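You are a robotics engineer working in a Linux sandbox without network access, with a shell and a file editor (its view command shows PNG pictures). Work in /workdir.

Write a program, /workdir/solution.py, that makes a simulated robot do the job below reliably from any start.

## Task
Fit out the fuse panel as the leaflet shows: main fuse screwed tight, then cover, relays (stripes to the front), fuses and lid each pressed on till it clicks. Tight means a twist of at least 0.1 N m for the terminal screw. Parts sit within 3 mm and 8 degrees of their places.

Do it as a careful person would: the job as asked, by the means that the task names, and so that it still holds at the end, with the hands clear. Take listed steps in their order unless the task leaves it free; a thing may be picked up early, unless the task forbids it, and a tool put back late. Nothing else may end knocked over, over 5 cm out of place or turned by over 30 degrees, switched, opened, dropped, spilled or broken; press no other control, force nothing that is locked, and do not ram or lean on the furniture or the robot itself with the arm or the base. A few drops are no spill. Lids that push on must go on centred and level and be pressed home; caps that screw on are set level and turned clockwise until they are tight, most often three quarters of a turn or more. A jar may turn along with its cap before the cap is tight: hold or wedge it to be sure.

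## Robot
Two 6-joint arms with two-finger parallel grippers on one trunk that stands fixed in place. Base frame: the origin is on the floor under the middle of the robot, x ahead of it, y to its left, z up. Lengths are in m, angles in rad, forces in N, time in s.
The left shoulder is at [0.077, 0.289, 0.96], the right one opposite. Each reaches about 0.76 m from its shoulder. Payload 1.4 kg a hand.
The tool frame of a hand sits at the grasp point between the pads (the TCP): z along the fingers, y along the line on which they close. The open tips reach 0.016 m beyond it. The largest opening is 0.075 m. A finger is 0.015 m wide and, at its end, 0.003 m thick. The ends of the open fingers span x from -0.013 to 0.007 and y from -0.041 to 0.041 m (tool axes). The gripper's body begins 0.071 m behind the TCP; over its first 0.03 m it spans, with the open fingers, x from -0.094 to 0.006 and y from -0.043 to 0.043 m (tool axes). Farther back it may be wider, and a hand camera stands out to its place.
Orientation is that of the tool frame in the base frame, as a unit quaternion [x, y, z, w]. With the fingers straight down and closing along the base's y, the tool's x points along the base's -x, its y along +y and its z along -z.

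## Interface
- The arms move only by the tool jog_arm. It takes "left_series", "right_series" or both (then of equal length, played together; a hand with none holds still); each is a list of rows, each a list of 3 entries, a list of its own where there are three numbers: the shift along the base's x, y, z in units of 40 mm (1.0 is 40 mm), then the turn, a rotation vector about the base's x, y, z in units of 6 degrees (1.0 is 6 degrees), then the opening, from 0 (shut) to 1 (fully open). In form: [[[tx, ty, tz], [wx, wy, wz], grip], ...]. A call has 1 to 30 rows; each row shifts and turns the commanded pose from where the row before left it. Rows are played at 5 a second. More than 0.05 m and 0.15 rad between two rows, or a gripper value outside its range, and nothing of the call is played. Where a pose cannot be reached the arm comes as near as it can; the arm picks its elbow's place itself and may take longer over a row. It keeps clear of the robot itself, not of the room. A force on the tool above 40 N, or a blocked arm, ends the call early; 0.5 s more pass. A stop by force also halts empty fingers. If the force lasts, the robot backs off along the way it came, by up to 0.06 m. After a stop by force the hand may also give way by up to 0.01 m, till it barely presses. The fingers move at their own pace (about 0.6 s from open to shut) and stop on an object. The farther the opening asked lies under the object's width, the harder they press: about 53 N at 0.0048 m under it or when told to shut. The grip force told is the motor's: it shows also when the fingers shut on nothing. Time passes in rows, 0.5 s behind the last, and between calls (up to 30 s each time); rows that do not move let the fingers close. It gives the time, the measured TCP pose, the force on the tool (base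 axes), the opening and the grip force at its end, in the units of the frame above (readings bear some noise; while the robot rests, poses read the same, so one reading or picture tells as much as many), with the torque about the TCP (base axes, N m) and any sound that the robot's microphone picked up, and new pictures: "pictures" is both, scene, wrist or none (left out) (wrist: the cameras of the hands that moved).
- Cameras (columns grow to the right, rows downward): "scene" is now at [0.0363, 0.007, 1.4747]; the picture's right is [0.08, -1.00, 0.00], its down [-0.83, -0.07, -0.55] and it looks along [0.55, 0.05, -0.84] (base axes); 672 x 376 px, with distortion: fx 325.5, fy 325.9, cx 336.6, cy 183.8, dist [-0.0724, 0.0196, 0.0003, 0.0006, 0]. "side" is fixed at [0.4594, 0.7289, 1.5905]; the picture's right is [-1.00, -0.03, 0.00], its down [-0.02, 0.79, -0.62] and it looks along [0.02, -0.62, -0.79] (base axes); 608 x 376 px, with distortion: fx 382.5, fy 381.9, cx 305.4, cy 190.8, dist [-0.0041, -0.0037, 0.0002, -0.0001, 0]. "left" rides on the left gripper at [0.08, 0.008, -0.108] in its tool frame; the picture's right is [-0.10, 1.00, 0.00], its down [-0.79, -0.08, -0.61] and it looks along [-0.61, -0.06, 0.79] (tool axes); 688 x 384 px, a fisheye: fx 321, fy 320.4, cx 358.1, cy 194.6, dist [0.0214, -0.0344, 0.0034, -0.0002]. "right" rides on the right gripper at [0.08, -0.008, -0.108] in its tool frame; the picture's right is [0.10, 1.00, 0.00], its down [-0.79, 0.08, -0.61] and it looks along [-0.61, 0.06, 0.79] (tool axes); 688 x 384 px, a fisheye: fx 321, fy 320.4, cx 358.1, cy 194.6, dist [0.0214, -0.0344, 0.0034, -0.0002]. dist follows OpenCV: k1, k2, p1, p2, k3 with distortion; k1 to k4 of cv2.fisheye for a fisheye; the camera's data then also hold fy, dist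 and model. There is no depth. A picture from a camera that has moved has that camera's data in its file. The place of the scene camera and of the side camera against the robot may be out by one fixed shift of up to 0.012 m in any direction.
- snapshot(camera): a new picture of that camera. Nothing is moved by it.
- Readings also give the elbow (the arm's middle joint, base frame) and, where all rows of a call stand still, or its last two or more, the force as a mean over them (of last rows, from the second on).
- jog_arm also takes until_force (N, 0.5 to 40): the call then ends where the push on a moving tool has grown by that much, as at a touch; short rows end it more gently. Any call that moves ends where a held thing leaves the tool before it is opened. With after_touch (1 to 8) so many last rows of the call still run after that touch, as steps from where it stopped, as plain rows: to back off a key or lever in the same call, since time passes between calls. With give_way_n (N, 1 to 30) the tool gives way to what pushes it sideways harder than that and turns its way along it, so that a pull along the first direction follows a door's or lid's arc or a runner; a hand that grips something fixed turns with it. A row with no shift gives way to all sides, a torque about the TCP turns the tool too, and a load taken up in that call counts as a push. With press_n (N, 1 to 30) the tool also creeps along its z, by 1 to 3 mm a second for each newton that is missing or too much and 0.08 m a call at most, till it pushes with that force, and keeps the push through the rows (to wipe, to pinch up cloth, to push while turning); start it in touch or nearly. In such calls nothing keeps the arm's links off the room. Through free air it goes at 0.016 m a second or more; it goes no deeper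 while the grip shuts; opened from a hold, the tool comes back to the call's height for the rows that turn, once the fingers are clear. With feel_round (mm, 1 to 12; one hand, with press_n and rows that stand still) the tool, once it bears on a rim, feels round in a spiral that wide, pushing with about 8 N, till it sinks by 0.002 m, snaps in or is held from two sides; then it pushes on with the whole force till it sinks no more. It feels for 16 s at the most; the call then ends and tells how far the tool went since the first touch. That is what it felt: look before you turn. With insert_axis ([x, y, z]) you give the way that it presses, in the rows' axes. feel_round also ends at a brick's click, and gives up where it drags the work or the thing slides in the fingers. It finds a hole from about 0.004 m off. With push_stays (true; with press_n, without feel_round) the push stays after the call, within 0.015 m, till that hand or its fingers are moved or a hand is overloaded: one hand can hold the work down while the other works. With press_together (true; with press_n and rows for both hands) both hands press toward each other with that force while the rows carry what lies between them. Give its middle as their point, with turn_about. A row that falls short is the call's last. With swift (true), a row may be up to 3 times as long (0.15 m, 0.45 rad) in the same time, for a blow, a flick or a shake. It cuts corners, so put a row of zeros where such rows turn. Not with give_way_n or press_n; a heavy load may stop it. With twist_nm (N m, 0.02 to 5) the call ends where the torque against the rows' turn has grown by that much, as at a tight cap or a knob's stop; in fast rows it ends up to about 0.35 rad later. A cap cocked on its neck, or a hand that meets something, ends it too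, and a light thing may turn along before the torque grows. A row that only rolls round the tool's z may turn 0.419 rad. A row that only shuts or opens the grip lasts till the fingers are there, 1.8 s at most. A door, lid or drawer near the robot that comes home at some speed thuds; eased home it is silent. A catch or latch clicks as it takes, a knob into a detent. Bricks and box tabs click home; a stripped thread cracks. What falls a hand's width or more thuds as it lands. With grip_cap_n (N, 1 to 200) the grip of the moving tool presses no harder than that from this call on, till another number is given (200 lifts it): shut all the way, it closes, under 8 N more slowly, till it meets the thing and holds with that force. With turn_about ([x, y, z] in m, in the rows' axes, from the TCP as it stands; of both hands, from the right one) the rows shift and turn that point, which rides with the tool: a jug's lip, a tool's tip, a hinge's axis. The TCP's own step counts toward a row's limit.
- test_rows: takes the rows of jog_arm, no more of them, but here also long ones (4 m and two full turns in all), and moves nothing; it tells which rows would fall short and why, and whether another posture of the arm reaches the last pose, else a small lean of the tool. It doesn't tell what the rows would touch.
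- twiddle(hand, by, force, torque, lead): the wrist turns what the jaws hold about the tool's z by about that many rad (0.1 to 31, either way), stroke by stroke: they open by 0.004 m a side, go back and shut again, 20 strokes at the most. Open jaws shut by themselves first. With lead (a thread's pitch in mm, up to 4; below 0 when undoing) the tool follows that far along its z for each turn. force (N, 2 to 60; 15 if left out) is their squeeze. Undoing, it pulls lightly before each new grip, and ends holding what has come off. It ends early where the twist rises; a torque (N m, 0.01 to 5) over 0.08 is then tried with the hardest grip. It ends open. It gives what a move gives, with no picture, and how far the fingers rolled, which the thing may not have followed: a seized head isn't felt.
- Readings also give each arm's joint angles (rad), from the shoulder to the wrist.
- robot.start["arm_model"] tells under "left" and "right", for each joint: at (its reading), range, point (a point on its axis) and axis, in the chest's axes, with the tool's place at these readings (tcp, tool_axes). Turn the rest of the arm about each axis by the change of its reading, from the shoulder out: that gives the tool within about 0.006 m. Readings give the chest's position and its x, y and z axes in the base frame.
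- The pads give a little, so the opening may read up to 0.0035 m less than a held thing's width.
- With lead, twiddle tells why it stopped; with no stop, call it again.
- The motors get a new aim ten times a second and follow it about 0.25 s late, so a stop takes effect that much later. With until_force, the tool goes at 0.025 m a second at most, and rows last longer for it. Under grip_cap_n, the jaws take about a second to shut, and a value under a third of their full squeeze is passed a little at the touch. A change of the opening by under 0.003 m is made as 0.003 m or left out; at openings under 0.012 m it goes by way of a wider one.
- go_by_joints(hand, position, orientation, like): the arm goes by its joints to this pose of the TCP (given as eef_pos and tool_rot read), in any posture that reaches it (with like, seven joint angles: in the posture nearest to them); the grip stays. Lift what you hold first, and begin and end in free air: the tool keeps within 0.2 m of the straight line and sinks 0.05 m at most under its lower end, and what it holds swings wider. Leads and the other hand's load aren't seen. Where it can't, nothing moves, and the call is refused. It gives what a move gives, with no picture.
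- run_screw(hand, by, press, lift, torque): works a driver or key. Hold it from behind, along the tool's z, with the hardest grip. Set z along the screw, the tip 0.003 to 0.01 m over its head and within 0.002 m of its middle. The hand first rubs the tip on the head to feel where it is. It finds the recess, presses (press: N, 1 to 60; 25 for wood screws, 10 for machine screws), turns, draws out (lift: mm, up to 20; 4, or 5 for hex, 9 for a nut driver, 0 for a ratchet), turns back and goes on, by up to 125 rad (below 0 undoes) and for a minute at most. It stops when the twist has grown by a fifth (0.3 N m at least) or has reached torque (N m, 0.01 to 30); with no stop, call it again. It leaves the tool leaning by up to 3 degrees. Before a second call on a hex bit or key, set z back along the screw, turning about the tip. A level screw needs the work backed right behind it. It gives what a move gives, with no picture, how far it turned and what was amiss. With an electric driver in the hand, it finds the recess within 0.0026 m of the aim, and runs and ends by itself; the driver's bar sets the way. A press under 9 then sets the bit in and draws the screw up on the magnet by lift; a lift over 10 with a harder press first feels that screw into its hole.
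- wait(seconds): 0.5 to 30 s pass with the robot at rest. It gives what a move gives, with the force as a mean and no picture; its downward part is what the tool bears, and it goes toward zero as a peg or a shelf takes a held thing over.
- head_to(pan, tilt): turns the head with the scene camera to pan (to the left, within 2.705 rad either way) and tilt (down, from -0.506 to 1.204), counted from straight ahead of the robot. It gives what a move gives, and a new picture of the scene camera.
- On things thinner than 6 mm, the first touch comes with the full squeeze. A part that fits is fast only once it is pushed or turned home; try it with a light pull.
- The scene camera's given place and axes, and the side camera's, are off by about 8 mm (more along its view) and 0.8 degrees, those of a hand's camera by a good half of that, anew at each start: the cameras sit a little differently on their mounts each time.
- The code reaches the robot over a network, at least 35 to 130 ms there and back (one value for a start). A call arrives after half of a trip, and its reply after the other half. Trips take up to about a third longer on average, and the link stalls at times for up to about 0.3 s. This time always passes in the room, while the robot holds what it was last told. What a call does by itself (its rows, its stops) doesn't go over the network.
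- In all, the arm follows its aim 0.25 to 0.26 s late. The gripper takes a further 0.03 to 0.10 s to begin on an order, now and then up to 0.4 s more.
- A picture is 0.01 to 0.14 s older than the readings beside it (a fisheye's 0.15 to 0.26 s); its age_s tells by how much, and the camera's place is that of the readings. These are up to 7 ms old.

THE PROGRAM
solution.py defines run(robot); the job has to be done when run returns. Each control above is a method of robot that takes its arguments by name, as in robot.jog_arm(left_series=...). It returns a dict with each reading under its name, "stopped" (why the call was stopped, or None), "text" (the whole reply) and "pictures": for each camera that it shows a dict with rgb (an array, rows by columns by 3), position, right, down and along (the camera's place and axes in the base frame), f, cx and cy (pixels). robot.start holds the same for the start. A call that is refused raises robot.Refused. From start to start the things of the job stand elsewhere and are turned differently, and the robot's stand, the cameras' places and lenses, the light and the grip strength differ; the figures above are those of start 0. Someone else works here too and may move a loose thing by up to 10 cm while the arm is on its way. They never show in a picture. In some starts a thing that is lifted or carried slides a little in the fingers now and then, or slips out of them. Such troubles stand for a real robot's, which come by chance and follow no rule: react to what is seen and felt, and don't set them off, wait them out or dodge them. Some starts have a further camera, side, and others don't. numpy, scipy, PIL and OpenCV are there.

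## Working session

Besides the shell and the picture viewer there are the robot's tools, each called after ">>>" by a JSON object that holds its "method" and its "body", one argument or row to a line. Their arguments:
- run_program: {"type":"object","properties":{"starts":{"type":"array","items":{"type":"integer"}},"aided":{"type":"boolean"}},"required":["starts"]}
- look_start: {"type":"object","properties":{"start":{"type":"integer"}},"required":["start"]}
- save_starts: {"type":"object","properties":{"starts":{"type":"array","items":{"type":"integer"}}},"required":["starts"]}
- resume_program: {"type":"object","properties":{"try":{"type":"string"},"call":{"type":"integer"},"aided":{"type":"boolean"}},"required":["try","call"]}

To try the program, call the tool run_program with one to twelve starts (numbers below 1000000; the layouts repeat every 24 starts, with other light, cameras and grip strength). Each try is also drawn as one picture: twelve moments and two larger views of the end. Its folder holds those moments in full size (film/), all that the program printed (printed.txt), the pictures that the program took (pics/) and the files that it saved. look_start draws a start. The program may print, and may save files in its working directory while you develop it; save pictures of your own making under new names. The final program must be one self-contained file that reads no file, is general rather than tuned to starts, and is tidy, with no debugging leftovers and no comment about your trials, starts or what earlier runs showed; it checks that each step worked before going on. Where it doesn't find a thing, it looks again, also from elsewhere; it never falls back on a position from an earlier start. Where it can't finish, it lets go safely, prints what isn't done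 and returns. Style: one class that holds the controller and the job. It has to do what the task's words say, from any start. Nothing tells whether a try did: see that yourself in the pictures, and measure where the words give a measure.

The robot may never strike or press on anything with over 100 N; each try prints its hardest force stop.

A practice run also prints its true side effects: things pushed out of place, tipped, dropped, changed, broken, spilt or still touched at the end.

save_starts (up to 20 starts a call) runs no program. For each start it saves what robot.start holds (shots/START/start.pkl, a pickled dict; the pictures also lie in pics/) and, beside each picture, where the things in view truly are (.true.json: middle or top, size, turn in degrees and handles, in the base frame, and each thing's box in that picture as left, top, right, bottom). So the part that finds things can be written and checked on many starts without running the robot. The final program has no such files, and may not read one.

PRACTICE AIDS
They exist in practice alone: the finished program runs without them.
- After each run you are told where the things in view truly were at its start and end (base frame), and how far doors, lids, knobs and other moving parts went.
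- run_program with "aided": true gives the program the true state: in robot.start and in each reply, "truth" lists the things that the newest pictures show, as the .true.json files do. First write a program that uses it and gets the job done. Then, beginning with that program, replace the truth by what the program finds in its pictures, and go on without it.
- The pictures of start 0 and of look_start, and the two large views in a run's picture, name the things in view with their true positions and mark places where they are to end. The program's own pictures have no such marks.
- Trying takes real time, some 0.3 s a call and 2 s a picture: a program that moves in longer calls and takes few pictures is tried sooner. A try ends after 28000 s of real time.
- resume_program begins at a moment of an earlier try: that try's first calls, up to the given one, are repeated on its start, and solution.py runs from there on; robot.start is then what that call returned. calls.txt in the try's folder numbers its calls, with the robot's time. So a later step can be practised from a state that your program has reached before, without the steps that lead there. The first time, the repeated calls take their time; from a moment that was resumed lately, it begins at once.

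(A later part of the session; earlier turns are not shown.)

```bash
cd /workdir && sed -n 745,1085p solution.py
```

```text
FUSE_RACK = (("orange", "green", "orange", "yellow"), ("yellow", "blue", "green", "red"))
RELAY_RACK = (("white", "blue"), ("white", "brown"))
CORNER = np.array([6, 0, 17.3]) * MM


def sizes(sides, squeeze, play=0.7, stray=1.2, **millimetres):
    return SimpleNamespace(sides=sides, squeeze=squeeze, play=play * MM, stray=stray * MM, **{key: value * MM for key, value in millimetres.items()})


# For each kind of part: from how many sides it can be taken, how hard it is held while carried, its width there,
# its top and foot, how deep the fingers take it, the heights over its seat at which it first hovers and at which it
# sticks if amiss, its play in the seat, and how far it may stray along the fingers unseen.
GENTLY, FIRMLY = 15, 200
KINDS = {
    "main": sizes(2, GENTLY, width=18.6, top=10.5, foot=-3.8, depth=9, hover=25, entry=2.7),
    "screw": sizes(24, FIRMLY, width=11.0, top=4.5, foot=-11.5, depth=7.4, hover=25, entry=6, play=1.1, stray=3.2),
    "driver": sizes(4, FIRMLY, width=33.8, top=95, foot=0, depth=35, hover=50, entry=33.5),
    "cover": sizes(2, GENTLY, width=28.8, top=29.3, foot=0, depth=15, hover=38, entry=17),
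    "relay": sizes(4, GENTLY, width=27.5, top=26, foot=-11, depth=14, hover=32, entry=11),
    "fuse": sizes(2, GENTLY, width=8.7, top=21.8, foot=-12.5, depth=13, hover=32, entry=12.5),
    "lid": sizes(2, FIRMLY, width=69.4, top=63.9, foot=0, depth=13, hover=48, entry=8.4),
}

# The places on the panel, as the leaflet shows them.
POSTS = [flat(x * MM, -113 * MM, 15.3 * MM) for x in (25.4, -25.4)]
RELAY_PLACES = [("blue", 24, -24), ("white", 24, -70), ("white", -24, -24), ("brown", -24, -70)]
FUSE_PLACES = [("green", 24, 112), ("yellow", 24, 81), ("red", 24, 50), ("orange", 24, 19),
               ("blue", -24, 112), ("orange", -24, 81), ("yellow", -24, 50), ("green", -24, 19)]
SLIDES = [(0, 5, 0), (0, -5, 0), (5, 0, 0), (-5, 0, 0), (0, 0, 10), (0, 0, -10), (0, 0, 20), (0, 0, -20)]
TILTS = (*range(0, 51, 5), 53, 55, *range(57, 64))
THREAD, HEAD, STROKE, TIGHT = 5.7 * MM, 4.5 * MM, 98 * DEG, 0.27


def kind_word(name):
    return name.split()[0]


def kind(name):
    return KINDS[kind_word(name)]


def bound_for(holder, plan, final=False):
    """A plan, told on what its seat lies and whether the part is to stay there."""
    return plan and SimpleNamespace(**vars(plan), holder=holder, final=final)


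def both_ways(x, y, z):
    return [flat(x * MM, y * MM, z * MM, yaw) for yaw in (0, np.pi)]


def colour_of(part):
    return part.spots[0][0]


def colours_in(view, pose, corners):
    return sample(view.rgb, project(view, carry(pose, lattice(corners, 5)))[None])[0]


def cover_looks(view, pose):
    """From -1 to 1, how well the picture shows the cover's white cross, or else its dark hollow, where it would be at pose."""
    ray = view.pose[:3, 3] - carry(pose, FALLEN["cover"].middle)
    facing = ray @ pose[:3, 2] / np.linalg.norm(ray)
    if facing > 0:
        red, green, _ = colours_in(view, pose, box(9, 9, (29.3, 29.3))).T
        looks = (np.percentile(green / (red + 1), 85) - 0.62) / 0.2
    else:
        looks = (0.5 - np.median(colours_in(view, pose, box(60, 14, 0))[:, 0]) / table_colour(view)[0]) / 0.15
    return np.clip(looks, -1, 1) * np.clip(4 * abs(facing) - 0.8, 0, 1)


def fallen_kind(name):
    return FALLEN.get(kind_word(name))


def tilts_in(tools, up):
    """How far tools lean toward their heading, and how far their closing lines slope, where up is the upward direction."""
    x, y, z = (up @ tools[:, :3, :3]).T
    return np.arctan2(-x, -z), np.abs(np.arcsin(np.clip(y, -1, 1)))


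def pinch(floor, ahead, heading, tilt):
    """The tool pose at which the fingers' lowest corner is at the height floor and so far ahead of the z axis."""
    tool = leaning((0, 0, 0), 0, tilt)
    return flat(yaw=heading) @ frame(np.array([ahead, 0, floor]) - carry(tool, CORNER)) @ tool


def grasp_of(name, heading, tilt, depth):
    size = kind(name)
    if name == "driver":
        return leaning((0, 0, 73 * MM), heading, tilt)
    ahead = depth / 2 * np.tan(tilt) - 6 * MM / np.cos(tilt)
    if size is KINDS["screw"]:
        ahead = -3.5 * MM / np.tan(2 * max(tilt, 20 * DEG))
    return pinch(size.top - depth, ahead, heading, tilt)


def viewpoint(hand, point, height, heading, tilt, slant):
    """The tool pose, so high over the table, from which the camera sees point at slant to the fingers."""
    tool = leaning((0, 0, TABLE + height), 0, tilt)
    eye = carry(tool, CAMERA_MOUNT[hand][:3, 3])
    return flat(*point[:2], 0, heading) @ flat(-eye[0] - (eye[2] - point[2]) * np.tan(tilt + slant)) @ tool


def tilt_of(tool):
    return np.arccos(np.clip(-tool[2, 2], -1, 1))


def heading_of(tool):
    return np.arctan2(-tool[0, 1], tool[1, 1])


def cramp(margin):
    return 3 * max(0.45 - margin, 0) + 6 * max(0.2 - margin, 0)


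def eased(start, end, count):
    share = np.arange(1, count + 1) / count
    return start + (end - start) * (share / 2 + (1 - np.cos(np.pi * share)) / 4)


class FusePanelJob:
    """Holds the robot, what is known of its arms and of the things, and the steps of the job."""

    def __init__(self, robot):
        self.robot = robot
        self.now = robot.start
        self.grip = {hand: 1.0 for hand in SIDE}
        self.aim = {hand: self.reading(hand) for hand in SIDE}
        self.sag = {hand: np.zeros(6) for hand in SIDE}
        self.errors = {hand: ARM_GUESS.copy() for hand in SIDE}
        self.doubt = {hand: np.diag(ARM_DOUBT ** 2) for hand in SIDE}
        self.local = {hand: np.eye(4) for hand in SIDE}
        self.mount = dict(CAMERA_MOUNT)
        self.gains = {camera: white_balance(make_view(picture)) for camera, picture in self.now["pictures"].items()}
        self.clicked = False
        self.learnt = set()
        self.scenes = []
        self.surveys = 0
        self.things = {}
        self.add("panel", panel_model(), at=flat(z=PLATE))
        for name, part in (("fuse rack", rack_model(159.3)), ("relay rack", rack_model(119.6)), ("tray", tray_model()),
                           ("cover", cover_model()), ("lid", lid_model()), ("stand", stand_model()),
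                           ("leaflet", leaflet_model())):
            self.add(name, part, at=flat(z=TABLE))
        self.add("driver", driver_model(), "stand", flat(0, 0, 6.5 * MM))
        self.add("main fuse", main_fuse_model(), "tray", flat(0, 0, 20 * MM))
        for k, x in enumerate((-22, 22)):
            self.add(f"screw {k}", screw_model(), "tray", flat(x * MM, -58 * MM, 23.5 * MM))
        for r, row in enumerate(FUSE_RACK):
            for c, colour in enumerate(row):
                self.add(f"fuse {r}{c}", fuse_model(colour), "fuse rack", flat(0.024 - 0.048 * r, 0.054 - 0.036 * c, 0.026))
        for r, row in enumerate(RELAY_RACK):
            for c, colour in enumerate(row):
                self.add(f"relay {r}{c}", relay_model(colour), "relay rack", flat(0.026 - 0.052 * r, 0.03 - 0.06 * c, 0.026, c * (2 * r - 1) * np.pi / 2))

    # ------------------------------------------------------------ what is where
    def add(self, name, part, on=None, at=None):
        self.things[name] = SimpleNamespace(name=name, model=part, on=on, at=at, origin=(on, at), home=None, surveyed=None,
                                            found=name[-1].isdigit(), fast=False, lost=False, fallen=False, askew=False,
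                                            slid=False, goal=None, tilt=None, plan=None, amiss=[])

    def pose(self, name):
        if name is None or name in SIDE:
            return np.eye(4) if name is None else self.tool(name)
        return self.pose(self.things[name].on) @ self.things[name].at

    def root(self, name):
        on = self.things[name].on
        return name if on is None or on in SIDE else self.root(on)

    def attach(self, name, on, pose=None):
        thing = self.things[name]
        thing.on, thing.at = on, inverse(self.pose(on)) @ (self.pose(name) if pose is None else pose)

    def assembly(self, name, without=()):
        return joined((np.eye(4), self.things[name].model), *[(thing.at, self.assembly(thing.name, without))
                      for thing in self.things.values() if thing.on == name and thing.name not in without])

    def held(self, hand):
        return next((thing for thing in self.things.values() if thing.on == hand), None)

    def bulk(self, name):
        return [(self.pose(name) @ inner, corners) for inner, corners in self.things[name].model.bulk]

    def obstacles(self, without=(), doubt=0.0):
        """The boxes that the things fill, widened by doubt for those that only the scene camera has found."""
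        return [(pose, corners + np.outer((-doubt, doubt), (1, 1, 0)) * (not self.things[self.root(name)].found))
                for name, thing in self.things.items() if thing.on not in SIDE and not thing.lost and name not in without
                for pose, corners in self.bulk(name)]

    # ------------------------------------------------------------ the arms
    def reading(self, hand):
        return frame(self.now[f"{hand}_eef_pos"], Rotation.from_quat(self.now[f"{hand}_tool_rot"]).as_matrix())

    def opening(self, hand):
        return self.now[f"{hand}_opening"]

    def tool(self, hand):
        return self.local[hand] @ true_tool(hand, self.reading(hand), self.errors[hand])

    def as_read(self, hand, goal, rounds=3):
        """What the arm reads when its tool is truly at goal."""
        goal = read = inverse(self.local[hand]) @ goal
        for _ in range(rounds):
            read = nudged(read, gap(true_tool(hand, read, self.errors[hand]), goal))
        return read

    def play(self, hand, poses, still=0, look=False, **options):
        """Takes the hand's aim through poses (as read), one a row where a row can go that far."""
        path, pace = [self.aim[hand]], 3 if options.get("swift") else 1
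        for pose in poses:
            path += straight(path[-1], pose, 0.048 * pace, 0.145 * pace)
        steps = [gap(a, b) for a, b in zip(path, path[1:])]
        if look and steps and np.linalg.norm(steps[-1][:3]) > 6 * MM:
            # A sudden stop leaves the arm swinging, the more so the farther it reaches.
            steps[-1:] = 0.7 * steps[-1], 0.3 * steps[-1]
            still = max(still, 1 + (np.linalg.norm(path[-1][:3, 3] - arm_base(hand)) > 0.66))
        steps += [np.zeros(6)] * max(still, look)
        rows = [[(step[:3] / 0.04).tolist(), (step[3:] / (6 * DEG)).tolist(), self.grip[hand]] for step in steps]
        self.aim[hand] = path[-1]
        while rows:
            batch, rows = rows[:30], rows[30:]
            pictures = {"pictures": "wrist"} if look and not rows else {}
            self.now = self.robot.jog_arm(**{f"{hand}_series": batch}, **options, **pictures)
            self.clicked |= "snap" in self.now["text"] or "click" in self.now["text"]
            if self.now["stopped"]:
                self.aim[hand] = nudged(self.reading(hand), self.sag[hand])
                self.check_grip(hand)
                break
        return self.now["stopped"]

    def trim(self, hand, share):
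        """Takes up a share of the gap that sag and friction leave between the aim and the arm."""
        change = share * gap(self.aim[hand], self.reading(hand))
        self.aim[hand], self.sag[hand] = nudged(self.aim[hand], change), self.sag[hand] + change

    def set_opening(self, hand, opening):
        self.grip[hand] = float(opening / FULL_OPENING)
        self.play(hand, [], 1)

    def move(self, hand, goal, step=0.02, trim=0.6, **options):
        self.trim(hand, trim)
        return self.play(hand, straight(self.aim[hand], self.as_read(hand, goal), step), **options)

    def miss(self, hand, goal, point=(0, 0, 0.016)):
        return gap(self.tool(hand) @ frame(point), goal @ frame(point))

    def clearance(self, hand, tools, opening, boxes, load=None):
        points, room = hand_points(opening, load)
        return min((distances(carry(tool, points), boxes) - room).min() for tool in tools)

    def low_way(self, hand, start, end):
        """A way that keeps the hand's load just over what is beneath it, so that it cannot fall far; None if there is none."""
        points, room = hand_points(self.opening(hand), self.held(hand))
        level, rows = min(start[2, 3], end[2, 3]), len(swept(hand, start, end))
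        boxes, ways = self.obstacles(doubt=0.015), []
        for shares in ((0.5, 0.5), *itertools.permutations((0, 0.35, 0.65, 1), 2)):
            corners = start[:2, 3] + np.array([(0, 0), shares, (1, 1)]) * (end - start)[:2, 3]
            lengths = np.cumsum([0, *np.linalg.norm(np.diff(corners, axis=0), axis=1)])
            count = 2 * max(int(lengths[-1] / 0.024) + 1, rows)
            along = np.linspace(0, lengths[-1], count + 1)
            poses = [frame((*(np.interp(at, lengths, column) for column in corners.T), level), pose[:3, :3])
                     for at, pose in zip(along, between(hand, start, end, count))]
            shapes = np.array([carry(self.local[hand] @ true_tool(hand, pose, self.errors[hand]), points) for pose in poses])
            needs = (least_heights(shapes, room + 13 * MM, boxes) - shapes[..., 2]).max(1)
            needs = np.maximum(needs, [start[2, 3] - level, *[0] * (count - 1), end[2, 3] - level])
            lifts = (needs - 0.8 * np.maximum(np.abs(along[:, None] - along) - 0.016, 0)).max(1)
            poses = [raised(pose, lift) for pose, lift in zip(poses, lifts)]
            if needs.max() < 0.16 and min(joint_margin(hand, pose) for pose in poses) > 0.02:
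                ways.append(((0.03 + lifts.mean()) * lengths[-1], straight(start, poses[0], 0.02) + poses[2::2] + straight(poses[-1], end, 0.02)))
        return min(ways, key=lambda way: way[0])[1] if ways else None

    def high_way(self, hand, start, end):
        """A way over the top of whatever stands between start and end."""
        boxes, best = self.obstacles(), None
        for lift in (0, 0.015, 0.03, 0.05, 0.075, 0.1, 0.13):
            height = min(start[2, 3], end[2, 3]) + lift
            up, down = (raised(pose, max(height - pose[2, 3], 0)) for pose in (start, end))
            across = swept(hand, up, down)
            truly = [true_tool(hand, pose, self.errors[hand]) for pose in across]
            tools = [pose for a, b in zip(truly, truly[1:]) for pose in straight(a, b, 0.012)] or truly
            room = self.clearance(hand, tools, max(self.opening(hand), self.grip[hand] * FULL_OPENING), boxes, self.held(hand))
            if best is None or room > best[0]:
                best = room, (straight(start, up) if height > start[2, 3] else []) + across + (straight(down, end) if height > end[2, 3] else [])
            if room > 0.02:
                break
        if best[0] < -3 * MM or joint_margin(hand, end) < -0.15:
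            raise RuntimeError(f"the {hand} arm has no free way to its goal")
        return best[1]

    def travel(self, hand, goal, look=False):
        self.trim(hand, 0.7)
        path, end = [self.aim[hand]], self.as_read(hand, goal)
        for pose in self.held(hand) and self.low_way(hand, path[0], end) or self.high_way(hand, path[0], end):
            path += straight(path[-1], arm_chain(hand, within_limits(hand, pose))[0], 0.045, 0.14)
        if self.play(hand, path[1:], look=look):
            if self.held(hand):
                self.play(hand, [], 3)
            raise RuntimeError(f"the {hand} arm was stopped on its way: {self.now['stopped']}")

    def park(self, hand):
        goal = leaning((0.25, -0.47 * SIDE[hand], 0.97))
        if np.linalg.norm(gap(self.tool(hand), goal)[:3]) > 0.05:
            self.travel(hand, goal)

    # ------------------------------------------------------------ seeing
    def view(self, camera):
        return make_view(self.now["pictures"][camera], self.gains[camera])

    def wrist_view(self, hand):
        if hand not in (self.now.get("pictures") or ()):
            self.play(hand, [], look=True)
        view = self.view(hand)
        view.hand, view.read, view.opening = hand, self.reading(hand), self.opening(hand)
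        self.aim_view(view, self.tool(hand))
        for hull in hand_hulls(view.opening):
            shade(view, carry(self.tool(hand), hull))
        return view

    def aim_view(self, view, tool):
        view.pose = tool @ self.mount[view.hand]
        view.blockers = [hull_solid(carry(tool, hull), 0.8 * MM) for hull in hand_hulls(view.opening)]

    def find_mount(self, hand):
        """Finds where the hand's camera truly sits, from the outline of the fingers in its pictures."""
        tool, doubt, found = np.eye(4), spread(6, 0.5), 0
        for opening in (0.075, 0.04, 0.02, 0.06, 0.03):
            self.grip[hand] = opening / FULL_OPENING
            self.play(hand, [], 2, look=True)
            view = self.wrist_view(hand)
            view.pose, view.blockers = CAMERA_MOUNT[hand], []
            shifts = [(0, 0, 0)] if found else [(0, 0, 0), *(np.vstack([np.eye(3), -np.eye(3)]) * 7 * MM)]
            fits = [fit_edges(view, finger_model(view.opening), tool, doubt, start=frame(shift) @ tool,
                              reaches=(4, 3, 2, 2) if found else (14, 10, 7, 5, 3, 2, 2)) for shift in shifts]
            fit = max(fits, key=lambda fit: fit.match)
            if fit.match > 0.65:
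                tool, doubt, found = fit.pose, np.linalg.inv(np.linalg.inv(doubt) + fit.information), found + 1
            if found == 2:
                self.mount[hand] = inverse(tool) @ CAMERA_MOUNT[hand]
                return
        raise RuntimeError(f"the {hand} camera does not show the fingers")
```

```bash
cd /workdir && sed -n 1085,1420p solution.py
```

```text
        raise RuntimeError(f"the {hand} camera does not show the fingers")

    def survey(self):
        """Finds roughly, with the scene camera, the things that stand on the table.
        Until a hand's camera has confirmed the panel, each survey starts afresh with the head turned another way."""
        for hand in SIDE:
            self.park(hand)
        afresh = not self.learnt
        pan, tilt = HEAD_POSES[self.surveys * afresh % len(HEAD_POSES)]
        self.now, self.surveys = self.robot.head_to(pan=pan, tilt=tilt), self.surveys + 1
        view = self.view("scene")
        self.scenes[not afresh:] = [self.view("scene")]
        self.scenes[-1].blockers = [hull_solid(carry(self.tool(hand), hand_points(FULL_OPENING)[0]), 0.02) for hand in SIDE]
        for name in ("panel", "leaflet", "stand", "fuse rack", "relay rack", "tray", "cover", "lid"):
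            thing, part, fixed = self.things[name], self.assembly(name), name in ("panel", "leaflet")
            if thing.on is None and not (thing.lost or thing.fallen) and (afresh or not fixed):
                yaws = np.arange(-30, 31, 2) if fixed else np.arange(-90, 90, 6)
                around, span = flat(0.58, 0, thing.at[2, 3]), np.array([0.33, 0.56])
                if not afresh:
                    around, span, yaws = thing.at, 0.14, yaw_of(thing.at) / DEG + np.arange(-48, 49, 6)
                pose, score = search(view, part, around, span, yaws * DEG, 3 * MM)
                if name == "panel" and score < 0.42:
                    self.gains["scene"] = self.gains["scene"] * white_balance(view)
                    raise RuntimeError("the scene camera does not show the panel")
                if afresh or np.linalg.norm(gap(thing.surveyed, pose)[:2]) > 0.008:
                    thing.at, thing.surveyed, thing.found = pose, pose, False
            for inner, corners in part.bulk:
                shade(view, carry(self.pose(name) @ inner, lattice(corners)))

    def blockers(self, without):
        return [planes for name, thing in self.things.items() if name not in without and self.root(name) not in without
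                and name != "leaflet" and not thing.lost for planes in solids_of(thing.model, self.pose(name), -0.5 * MM)]

    def locate(self, view, name, without=(), span=0.02, learn=True, within=np.inf):
        """Fits a thing that stands on the table to a hand's picture, and learns from it how the arm errs."""
        hand, thing, part = view.hand, self.things[name], self.assembly(name, without)
        errors, before = self.errors[hand], self.local[hand]
        self.local[hand] = np.eye(4)
        tool = true_tool(hand, view.read, errors)
        self.aim_view(view, tool)
        slopes = np.array([gap(tool, true_tool(hand, view.read, errors + 1e-6 * row)) / 1e-6 for row in np.eye(len(errors))]).T
        blockers = self.blockers([name]) + [planes for other in without for planes in solids_of(self.things[other].model, self.pose(other), -1 * MM)]

        def starts():
            yield thing.at, NARROW
            yield thing.at, WIDE
            yaws = yaw_of(thing.at) + (np.arange(-6, 7, 2) if name == "panel" else np.arange(-45, 46, 5)) * DEG
            for sought in [self.assembly(name)] + [part] * (len(without) > 0):
                for height in (0, -0.012, 0.012) if name == "panel" else (0,):
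                    yield search(view, sought, raised(thing.at, height), span, yaws, 2 * MM)[0], WIDE
            for hop in HOPS if name != "panel" else ():
                yield levelled(best[0].pose, thing.at[2, 3]) @ hop, NARROW

        best = None
        for start, reaches in starts():
            prior = thing.at if name == "panel" else start
            over = lever(tool[:3, 3], prior[:3, 3])
            doubt = over @ (slopes @ self.doubt[hand] @ slopes.T + JITTER) @ over.T
            if name != "panel":
                doubt += spread(np.array([6, 6, 0.2]), np.array([0.1, 0.1, 4]))
            fit = fit_edges(view, part, prior, doubt, blockers, start, reaches)
            if best is None or merit(fit) > merit(best[0]):
                best = fit, prior, over, doubt
            if fit.match > (0.62 if span < 0.04 else 0.75) and fit.count > 60:
                break
        fit, prior, over, doubt = best
        shift = np.linalg.norm(carry(fit.pose @ inverse(thing.at), tool[:3, 3]) - tool[:3, 3])
        enough = 0.36 if shift < 3 * MM and fit.count > 80 else 0.44
        if name == "panel":
            enough = 0.28 if shift < 1.5 * MM and hand in self.learnt else 0.52 if shift > 5 * MM else enough
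        if fit.match < enough or fit.count < 30 or shift > within:
            self.local[hand] = before
            self.aim_view(view, self.tool(hand))
            return False
        gain = learn * self.doubt[hand] @ (over @ slopes).T @ np.linalg.inv(doubt)
        self.errors[hand] = errors - gain @ gap(prior, fit.pose)
        self.doubt[hand] = self.doubt[hand] - gain @ (doubt - np.linalg.inv(np.linalg.inv(doubt) + fit.information)) @ gain.T
        seen = true_tool(hand, view.read, self.errors[hand]) @ inverse(tool) @ fit.pose
        if name != "panel":
            thing.at = levelled(seen, thing.at[2, 3])
        self.local[hand] = thing.at @ inverse(seen)
        self.aim_view(view, self.tool(hand))
        return True

    def reachable(self, hand, goal):
        return joint_margin(hand, self.as_read(hand, goal, 1))

    def learn_arm(self, hand):
        """Looks at the panel from a few sides."""
        panel, side, learnt = self.pose("panel"), SIDE[hand], 0
        for x, y, z, heading, tilt in ((-30, 20, 140, 10, 10), (-10, 40, 90, 45, 25), (-10, 60, 70, -25, 30), (0, 20, 60, 20, 45),
                                       (-60, 0, 170, 0, 15), (-40, 80, 110, 30, 20), (-20, 0, 100, 0, 30)):
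            place = carry(panel, np.array([x, -side * y, z]) * MM)
            goal = next((pose for pose in (leaning(place, side * heading * DEG, (tilt + more) * DEG) for more in range(0, 40, 5))
                         if self.reachable(hand, pose) > 0.1), None)
            if goal is None:
                continue
            self.travel(hand, goal, look=True)
            learnt += self.locate(self.wrist_view(hand), "panel", self.loose_on("panel"), 0.05 if learnt < 2 else 0.02)
            if learnt == 4:
                self.learnt.add(hand)
                self.things["panel"].found = True
                return
        raise RuntimeError(f"the {hand} camera does not find the panel")

    # ------------------------------------------------------------ finding the parts
    def fit_part(self, view, name, doubt, reaches=NARROW, start=None, prior=None):
        prior = self.pose(name) if prior is None else prior
        blockers = [planes for other, thing in self.things.items() if other not in (name, "leaflet") and not thing.lost
                    for planes in solids_of(thing.model, self.pose(other), 0.3 * MM)]
        fit = fit_edges(view, self.things[name].model, prior, doubt, blockers, start, reaches)
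        return fit

    def loose_on(self, root):
        return [name for name, thing in self.things.items() if thing.on == root and not thing.found]

    def use(self, hand):
        """Takes the other hand out of the way, and gets to know this one."""
        self.park("left" if hand == "right" else "right")
        if hand not in self.learnt:
            self.learn_arm(hand)

    def look_round(self, point, height=0.125, swing=20):
        """Pictures of a point from a few sides, by the nearer hand's camera."""
        hand = min(SIDE, key=lambda hand: np.linalg.norm(point - arm_base(hand)))
        self.use(hand)
        away, self.grip[hand] = point - arm_base(hand), 1.0
        for side, rise in ((0, 0), (1, 0.03), (-1, -0.005)):
            poses = (viewpoint(hand, point, height + rise, np.arctan2(away[1], away[0]) + side * swing * DEG, tilt * DEG, slant * DEG)
                     for slant in range(19, 45, 3) for tilt in (10, 15, 20, 25, 30))
            for pose in itertools.islice((pose for pose in poses if self.reachable(hand, pose) > 0.15), 1):
                self.travel(hand, pose, look=True)
                yield self.wrist_view(hand)

    def overlook(self, root):
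        """Finds a thing that stands on the table, and what it carries."""
        points = box_points(self.things[root].model)
        for view in self.look_round(carry(self.pose(root), (points.min(0) + points.max(0)) / 2)):
            if self.locate(view, root, self.loose_on(root), span=0.05):
                for name in self.loose_on(root):
                    self.fit_loose(view, name)
                if root.endswith("rack"):
                    self.read_rack(view, root)
                for name, thing in self.things.items():
                    if name[:-2] == "relay " and self.root(name) == root:
                        self.read_stripe(view, thing)
                self.things[root].found = True
                return
        self.things[root].lost = bool(fallen_kind(root)) and not root.endswith("rack")
        raise RuntimeError(f"the {root} is not where it was seen")

    def read_rack(self, view, rack):
        """Tells the parts in a rack apart by their colours."""
        parts = [thing for thing in self.things.values() if thing.on == rack]
        models = [thing.model for thing in parts]
        tops = [colours_in(view, self.pose(thing.name), box(18, 5, (kind(thing.name).top / MM,) * 2)) for thing in parts]
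        fits = np.array([[likeness(view, colour_of(part), top).mean() for part in models] for top in tops]).reshape(len(parts), len(parts))
        for row, column in zip(*linear_sum_assignment(fits + 0.2 * np.eye(len(parts)), maximize=True)):
            parts[row].model = models[column]

    def read_stripe(self, view, relay):
        """Finds on which side a relay has its stripe."""
        light = [colours_in(view, self.pose(relay.name) @ flat(yaw=side * np.pi / 2), box((-10.5, -8.7), 12, (26, 26))).mean() for side in range(4)]
        relay.at = relay.at @ flat(yaw=np.argmin(np.multiply(light, (0.7, 1, 1, 1))) * np.pi / 2)

    def fit_lying(self, view, name, starts, doubt):
        """The best fit of a part that lies loose, from the starts and from hops off the best one so far."""
        def fit_from(start):
            return self.fit_part(view, name, spread(*doubt, start[:3, :3]), prior=start)

        best = max(map(fit_from, starts), key=merit)
        for hop in HOPS:
            if best.match < 0.65:
                best = max(best, fit_from(best.pose @ hop), key=merit)
        return best

    def fit_loose(self, view, name):
        """Finds how the driver stands in its hole, or how a part lies on another thing."""
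        thing, pose = self.things[name], self.pose(name)
        if name == "driver":
            over = lever(carry(pose, (0, 0, 0.02)), pose[:3, 3])
            doubt = over @ spread(np.array([1.5, 1.5, 1]), np.array([1.5, 1.5, 30])) @ over.T
            fit = max((self.fit_part(view, name, doubt, prior=pose @ flat(yaw=yaw * DEG)) for yaw in range(-60, 91, 30)), key=lambda fit: fit.match)
        else:
            seen = search(view, thing.model, pose, 0.025, yaw_of(pose) + np.arange(-16, 17, 8) * DEG, MM)[0]
            doubt = ([3, 3, 2], [2, 5, 6]) if thing.askew else ([3, 3, 0.7], [0.5, 2, 6])
            fit = self.fit_lying(view, name, [pose, seen], np.array(doubt))
        if fit.match > 0.35:
            self.attach(name, thing.on, fit.pose)
            thing.askew |= thing.on == "tray" and np.hypot(*thing.at[:2, 3]) > 6 * MM

    def patch(self, view, name, grid):
        """How much each point of a grid on the table looks like a part. Known things of the same hue are left out."""
        colour = colour_of(self.things[name].model)
        colours = ("red", "black") if name == "driver" else ({"white": "pale", "brown": "cocoa"}.get(colour, colour),)
        hues, solids = [COLOURS[colour][0] for colour in colours], list(view.blockers)
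        for other, thing in self.things.items():
            spots = [point for colour, point, _ in thing.model.spots if COLOURS[colour][0] in hues or other == "leaflet"]
            if spots and other != name and not thing.lost:
                boxes = [part for part in self.bulk(other) if distances(carry(self.pose(other), spots), [part]).min() < MM]
                solids += [solid(pose, corners + [[-2 * MM], [2 * MM]]) for pose, corners in boxes]
        pixels = project(view, grid)
        shown = in_picture(view, pixels) & ~hidden(view.pose[:3, 3], grid.reshape(-1, 3), solids).reshape(grid.shape[:2])
        rgb = sample(cv2.GaussianBlur(view.rgb, (0, 0), 1.2 if view.fisheye else 0.4), pixels)
        return np.float32(shown * np.max([likeness(view, colour, rgb) for colour in colours], axis=0))

    def sightings(self, name):
        """The places where the scene camera shows more of a part's colour than it did at first."""
        grid = table_grid((self.pose("panel")[0, 3] + 0.03, 0), (0.28, 0.66), 2 * MM)
        before, after = (self.patch(view, name, grid) for view in (self.scenes[0], self.scenes[-1]))
        new = cv2.GaussianBlur(np.maximum(after - cv2.dilate(before, np.ones((5, 5))), 0), (0, 0), 3)
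        for _ in range(3):
            point = grid[np.unravel_index(new.argmax(), new.shape)]
            if new.max() > 0.07:
                yield point
            new[np.linalg.norm(grid - point, axis=2) < 0.06] = 0

    def outline(self, view, name, point):
        """The outline, cast on the table, of the largest patch of a part's colour near point; None if it is too small."""
        grid = table_grid(point, (0.11, 0.11), MM)
        patch = cv2.morphologyEx(np.uint8(self.patch(view, name, grid) > 0.4), cv2.MORPH_OPEN, np.ones((3, 3)))
        _, labels, stats, _ = cv2.connectedComponentsWithStats(cv2.dilate(patch, np.ones((4, 4))))
        # A patch that runs off toward the robot is the floor beyond the table's edge.
        areas = stats[1:, cv2.CC_STAT_AREA] * (stats[1:, cv2.CC_STAT_LEFT] > 0)
        points = grid[(labels == 1 + areas.argmax()) & (patch > 0)] if areas.any() else ()
        return cast(view, points, TABLE) if len(points) > 120 else None

    def likely_poses(self, view, name, outline):
        """A few level poses and a few leaning ones at which a part would rest on something and cast about that outline."""
        shape, eye, foot = fallen_kind(name), view.pose[:3, 3], np.r_[middle_of(outline), TABLE]
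        middles = foot + np.arange(4, 85, 4)[:, None] * MM * (eye - foot) / (eye[2] - TABLE)
        boxes = sorted(self.obstacles([name]), key=lambda part: distances(middles + (0, 0, 0.01), [part]).sum())[:12]
        level = [turn((0, 0, yaw * DEG)) @ side[:3, :3] for yaw in range(0, 90, 6) for side in CUBE_TURNS]
        for rotations, over in ((level, 13 * MM), (Rotation.random(700, 0).as_matrix(), 4 * MM)):
            poses = {}
            for rotation in rotations:
                points = (shape.skin - shape.middle) @ rotation.T
                gaps = distances((middles[:, None] + points).reshape(-1, 3), boxes).reshape(len(middles), -1).min(1)
                for middle in middles[(gaps > -3 * MM) & (gaps < over)][::2]:
                    shadow = cast(view, middle + points, TABLE)
                    shift = foot[:2] - middle_of(shadow)
                    score = overlap(shadow + np.float32(shift / MM), outline)
                    poses[round(score, 3)] = frame(middle + np.r_[shift, 0], rotation) @ frame(-shape.middle)
            yield from ((poses[score], rotations is level) for score in sorted(poses, reverse=True)[:3] if score > 0.45)

    def settled(self, view, name, pose):
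        """A fitted pose, laid level if it nearly is, and moved along the line of sight until it just touches something."""
        middle = frame(fallen_kind(name).middle)
        rest = rest_for(pose[2, :3])
        if rest[2, :3] @ pose[2, :3] > np.cos(7 * DEG):
            pose = flat(*(pose @ middle)[:3, 3], yaw_of(pose @ inverse(rest))) @ rest @ inverse(middle)
        ray = (pose @ middle)[:3, 3] - view.pose[:3, 3]
        over = distances(carry(pose, box_points(self.things[name].model)), self.obstacles([name])).min()
        return frame(-ray / ray[2] * over * (abs(over) < 6 * MM)) @ pose

    def rests(self, name, pose):
        """Whether a part at pose has its middle over what it touches."""
        shape = fallen_kind(name)
        points = carry(pose, np.vstack([lattice(shape.body, 6), box_points(self.things[name].model)]))
        touching = np.float32(points[distances(points, self.obstacles([name])) < 2.5 * MM, :2] / MM)
        return len(touching) > 0 and cv2.pointPolygonTest(cv2.convexHull(touching), carry(pose, shape.middle)[:2] / MM, True) > -3

    def find_fallen(self, views, name, point):
        """Finds how a part lies near point, in whatever way: first by its outline, then by its edges in all the views."""
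        thing, shape, blockers = self.things[name], fallen_kind(name), self.blockers([name])
        part = joined((np.eye(4), thing.model), (np.eye(4), shape.extra))

        def fit_all(pose, level, views):
            fits, doubt, loosen = [], spread(4, np.array([0.3, 0.3, 8]) if level else 8), spread(2, np.array([0.3, 0.3, 1]) if level else 1)
            for view in views:
                fits.append(fit_edges(view, part, pose, doubt, blockers, reaches=WIDE[1:]))
                pose, doubt = fits[-1].pose, np.linalg.inv(np.linalg.inv(doubt) + fits[-1].information) + loosen
            sunk = carry(pose, box_points(part))[:, 2].min() < TABLE - 7 * MM
            count = sum(fit.count for fit in fits) * (1 + 0.15 * level if self.rests(name, self.settled(view, name, pose)) else 0.7)
            if name == "cover":
                count *= 1 + 0.12 * sum(cover_looks(other, pose) for other in views)
            return SimpleNamespace(pose=pose, level=level, view=view, count=count, match=np.mean([fit.match for fit in fits]) * (not sunk))

        fits = []
        for k, view in enumerate(views):
            outline = self.outline(view, name, point)
            for pose, level in self.likely_poses(view, name, outline) if outline is not None else ():
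                fits += [fit_all(pose @ twin, level, views[k:] + views[:k]) for twin in shape.twins[::max(len(shape.twins) // 8, 1)]]
        fits = [fit_all(fit.pose @ twin, fit.level, views) for level in (True, False)
                for fit in sorted((fit for fit in fits if fit.level == level), key=merit)[-2:] for twin in shape.twins]
        fit = max(fits, key=merit, default=None)
        if fit is None or fit.match < 0.45:
            return False
        thing.on, thing.at, thing.askew = None, self.settled(fit.view, name, fit.pose), False
        standing = thing.at[2, 2] > 0.999 and abs(thing.at[2, 3] + kind(name).foot - TABLE) < 3 * MM
        thing.fallen = not standing or kind(name) in (KINDS["fuse"], KINDS["driver"])
        thing.found = thing.fallen and np.linalg.norm(carry(thing.at, shape.middle)[:2] - point[:2]) < 0.04
        return True

    def find_upright(self, view, name):
        """Looks near a thing's last place for it, standing on the table or on another thing."""
        thing, table = self.things[name], TABLE - kind(name).foot
        boxes, points = self.obstacles([name]), box_points(thing.model)
        starts = [search(view, thing.model, levelled(thing.at, table + level), 0.12, np.arange(-90, 90, 6) * DEG, 2 * MM)[0]
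                  for level in np.arange(0, 0.065, 0.006)]
        starts = [start for start in starts if abs(distances(carry(start, points), boxes).min()) < 5 * MM]
        fit = starts and self.fit_lying(view, name, starts, np.array([[4, 4, 2], [3, 3, 8]]))
        if not fit or fit.match < 0.5:
            return False
        thing.at, thing.found, thing.askew = levelled(fit.pose, table), False, fit.pose[2, 3] > table + 6 * MM
        if thing.askew:
            under = min(self.things.keys() - {name}, key=lambda other: distances(carry(fit.pose, points), self.bulk(other)).min())
            self.attach(name, self.root(under), fit.pose)
        return True

    def find_at_home(self, view, name):
        """Looks whether a part has fallen back into its hole. Of a screw, only the next grasp tells."""
        thing = self.things[name]
        holder, seat = thing.home if thing.home and thing.home[0] else thing.origin
        if not (holder and in_picture(view, project(view, carry(self.pose(holder), seat[:3, 3]))) and self.locate(view, holder, span=0.05)):
            return False
        if thing.model.spots:
            fit = self.fit_part(view, name, spread(1.5, 2), prior=self.pose(holder) @ seat)
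            colour = self.patch(view, name, carry(fit.pose, [point for _, point, _ in thing.model.spots])[None]).mean()
            if fit.match < 0.55 or colour < 0.25:
                return False
        thing.on, thing.at, thing.fallen, thing.found = holder, seat, False, name[-1].isdigit()
        return True

    def find_again(self, name):
        """Looks for a thing that has left the fingers: where it did so, where its colour shows, and where it came from."""
        thing, shape = self.things[name], fallen_kind(name)
        holder, seat = thing.origin
        for point in itertools.chain([carry(self.pose(name), shape.middle if shape else np.zeros(3))],
                                     self.sightings(name) if shape else (), [(self.pose(holder) @ seat)[:3, 3]] if holder else ()):
            views = []
            for view in self.look_round(np.r_[point[:2], TABLE + 0.02], 0.16 if name == "lid" else 0.125, 35):
                for other in ("stand", "tray", "fuse rack", "relay rack", "panel"):
                    if distances(np.array([[*point[:2], TABLE + 0.04]]), self.bulk(other))[0] < 0.039:
                        self.locate(view, other, self.loose_on(other), 0.04, learn=False)
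                if self.find_upright(view, name) if name == "lid" else (thing.on or not shape) and self.find_at_home(view, name):
```

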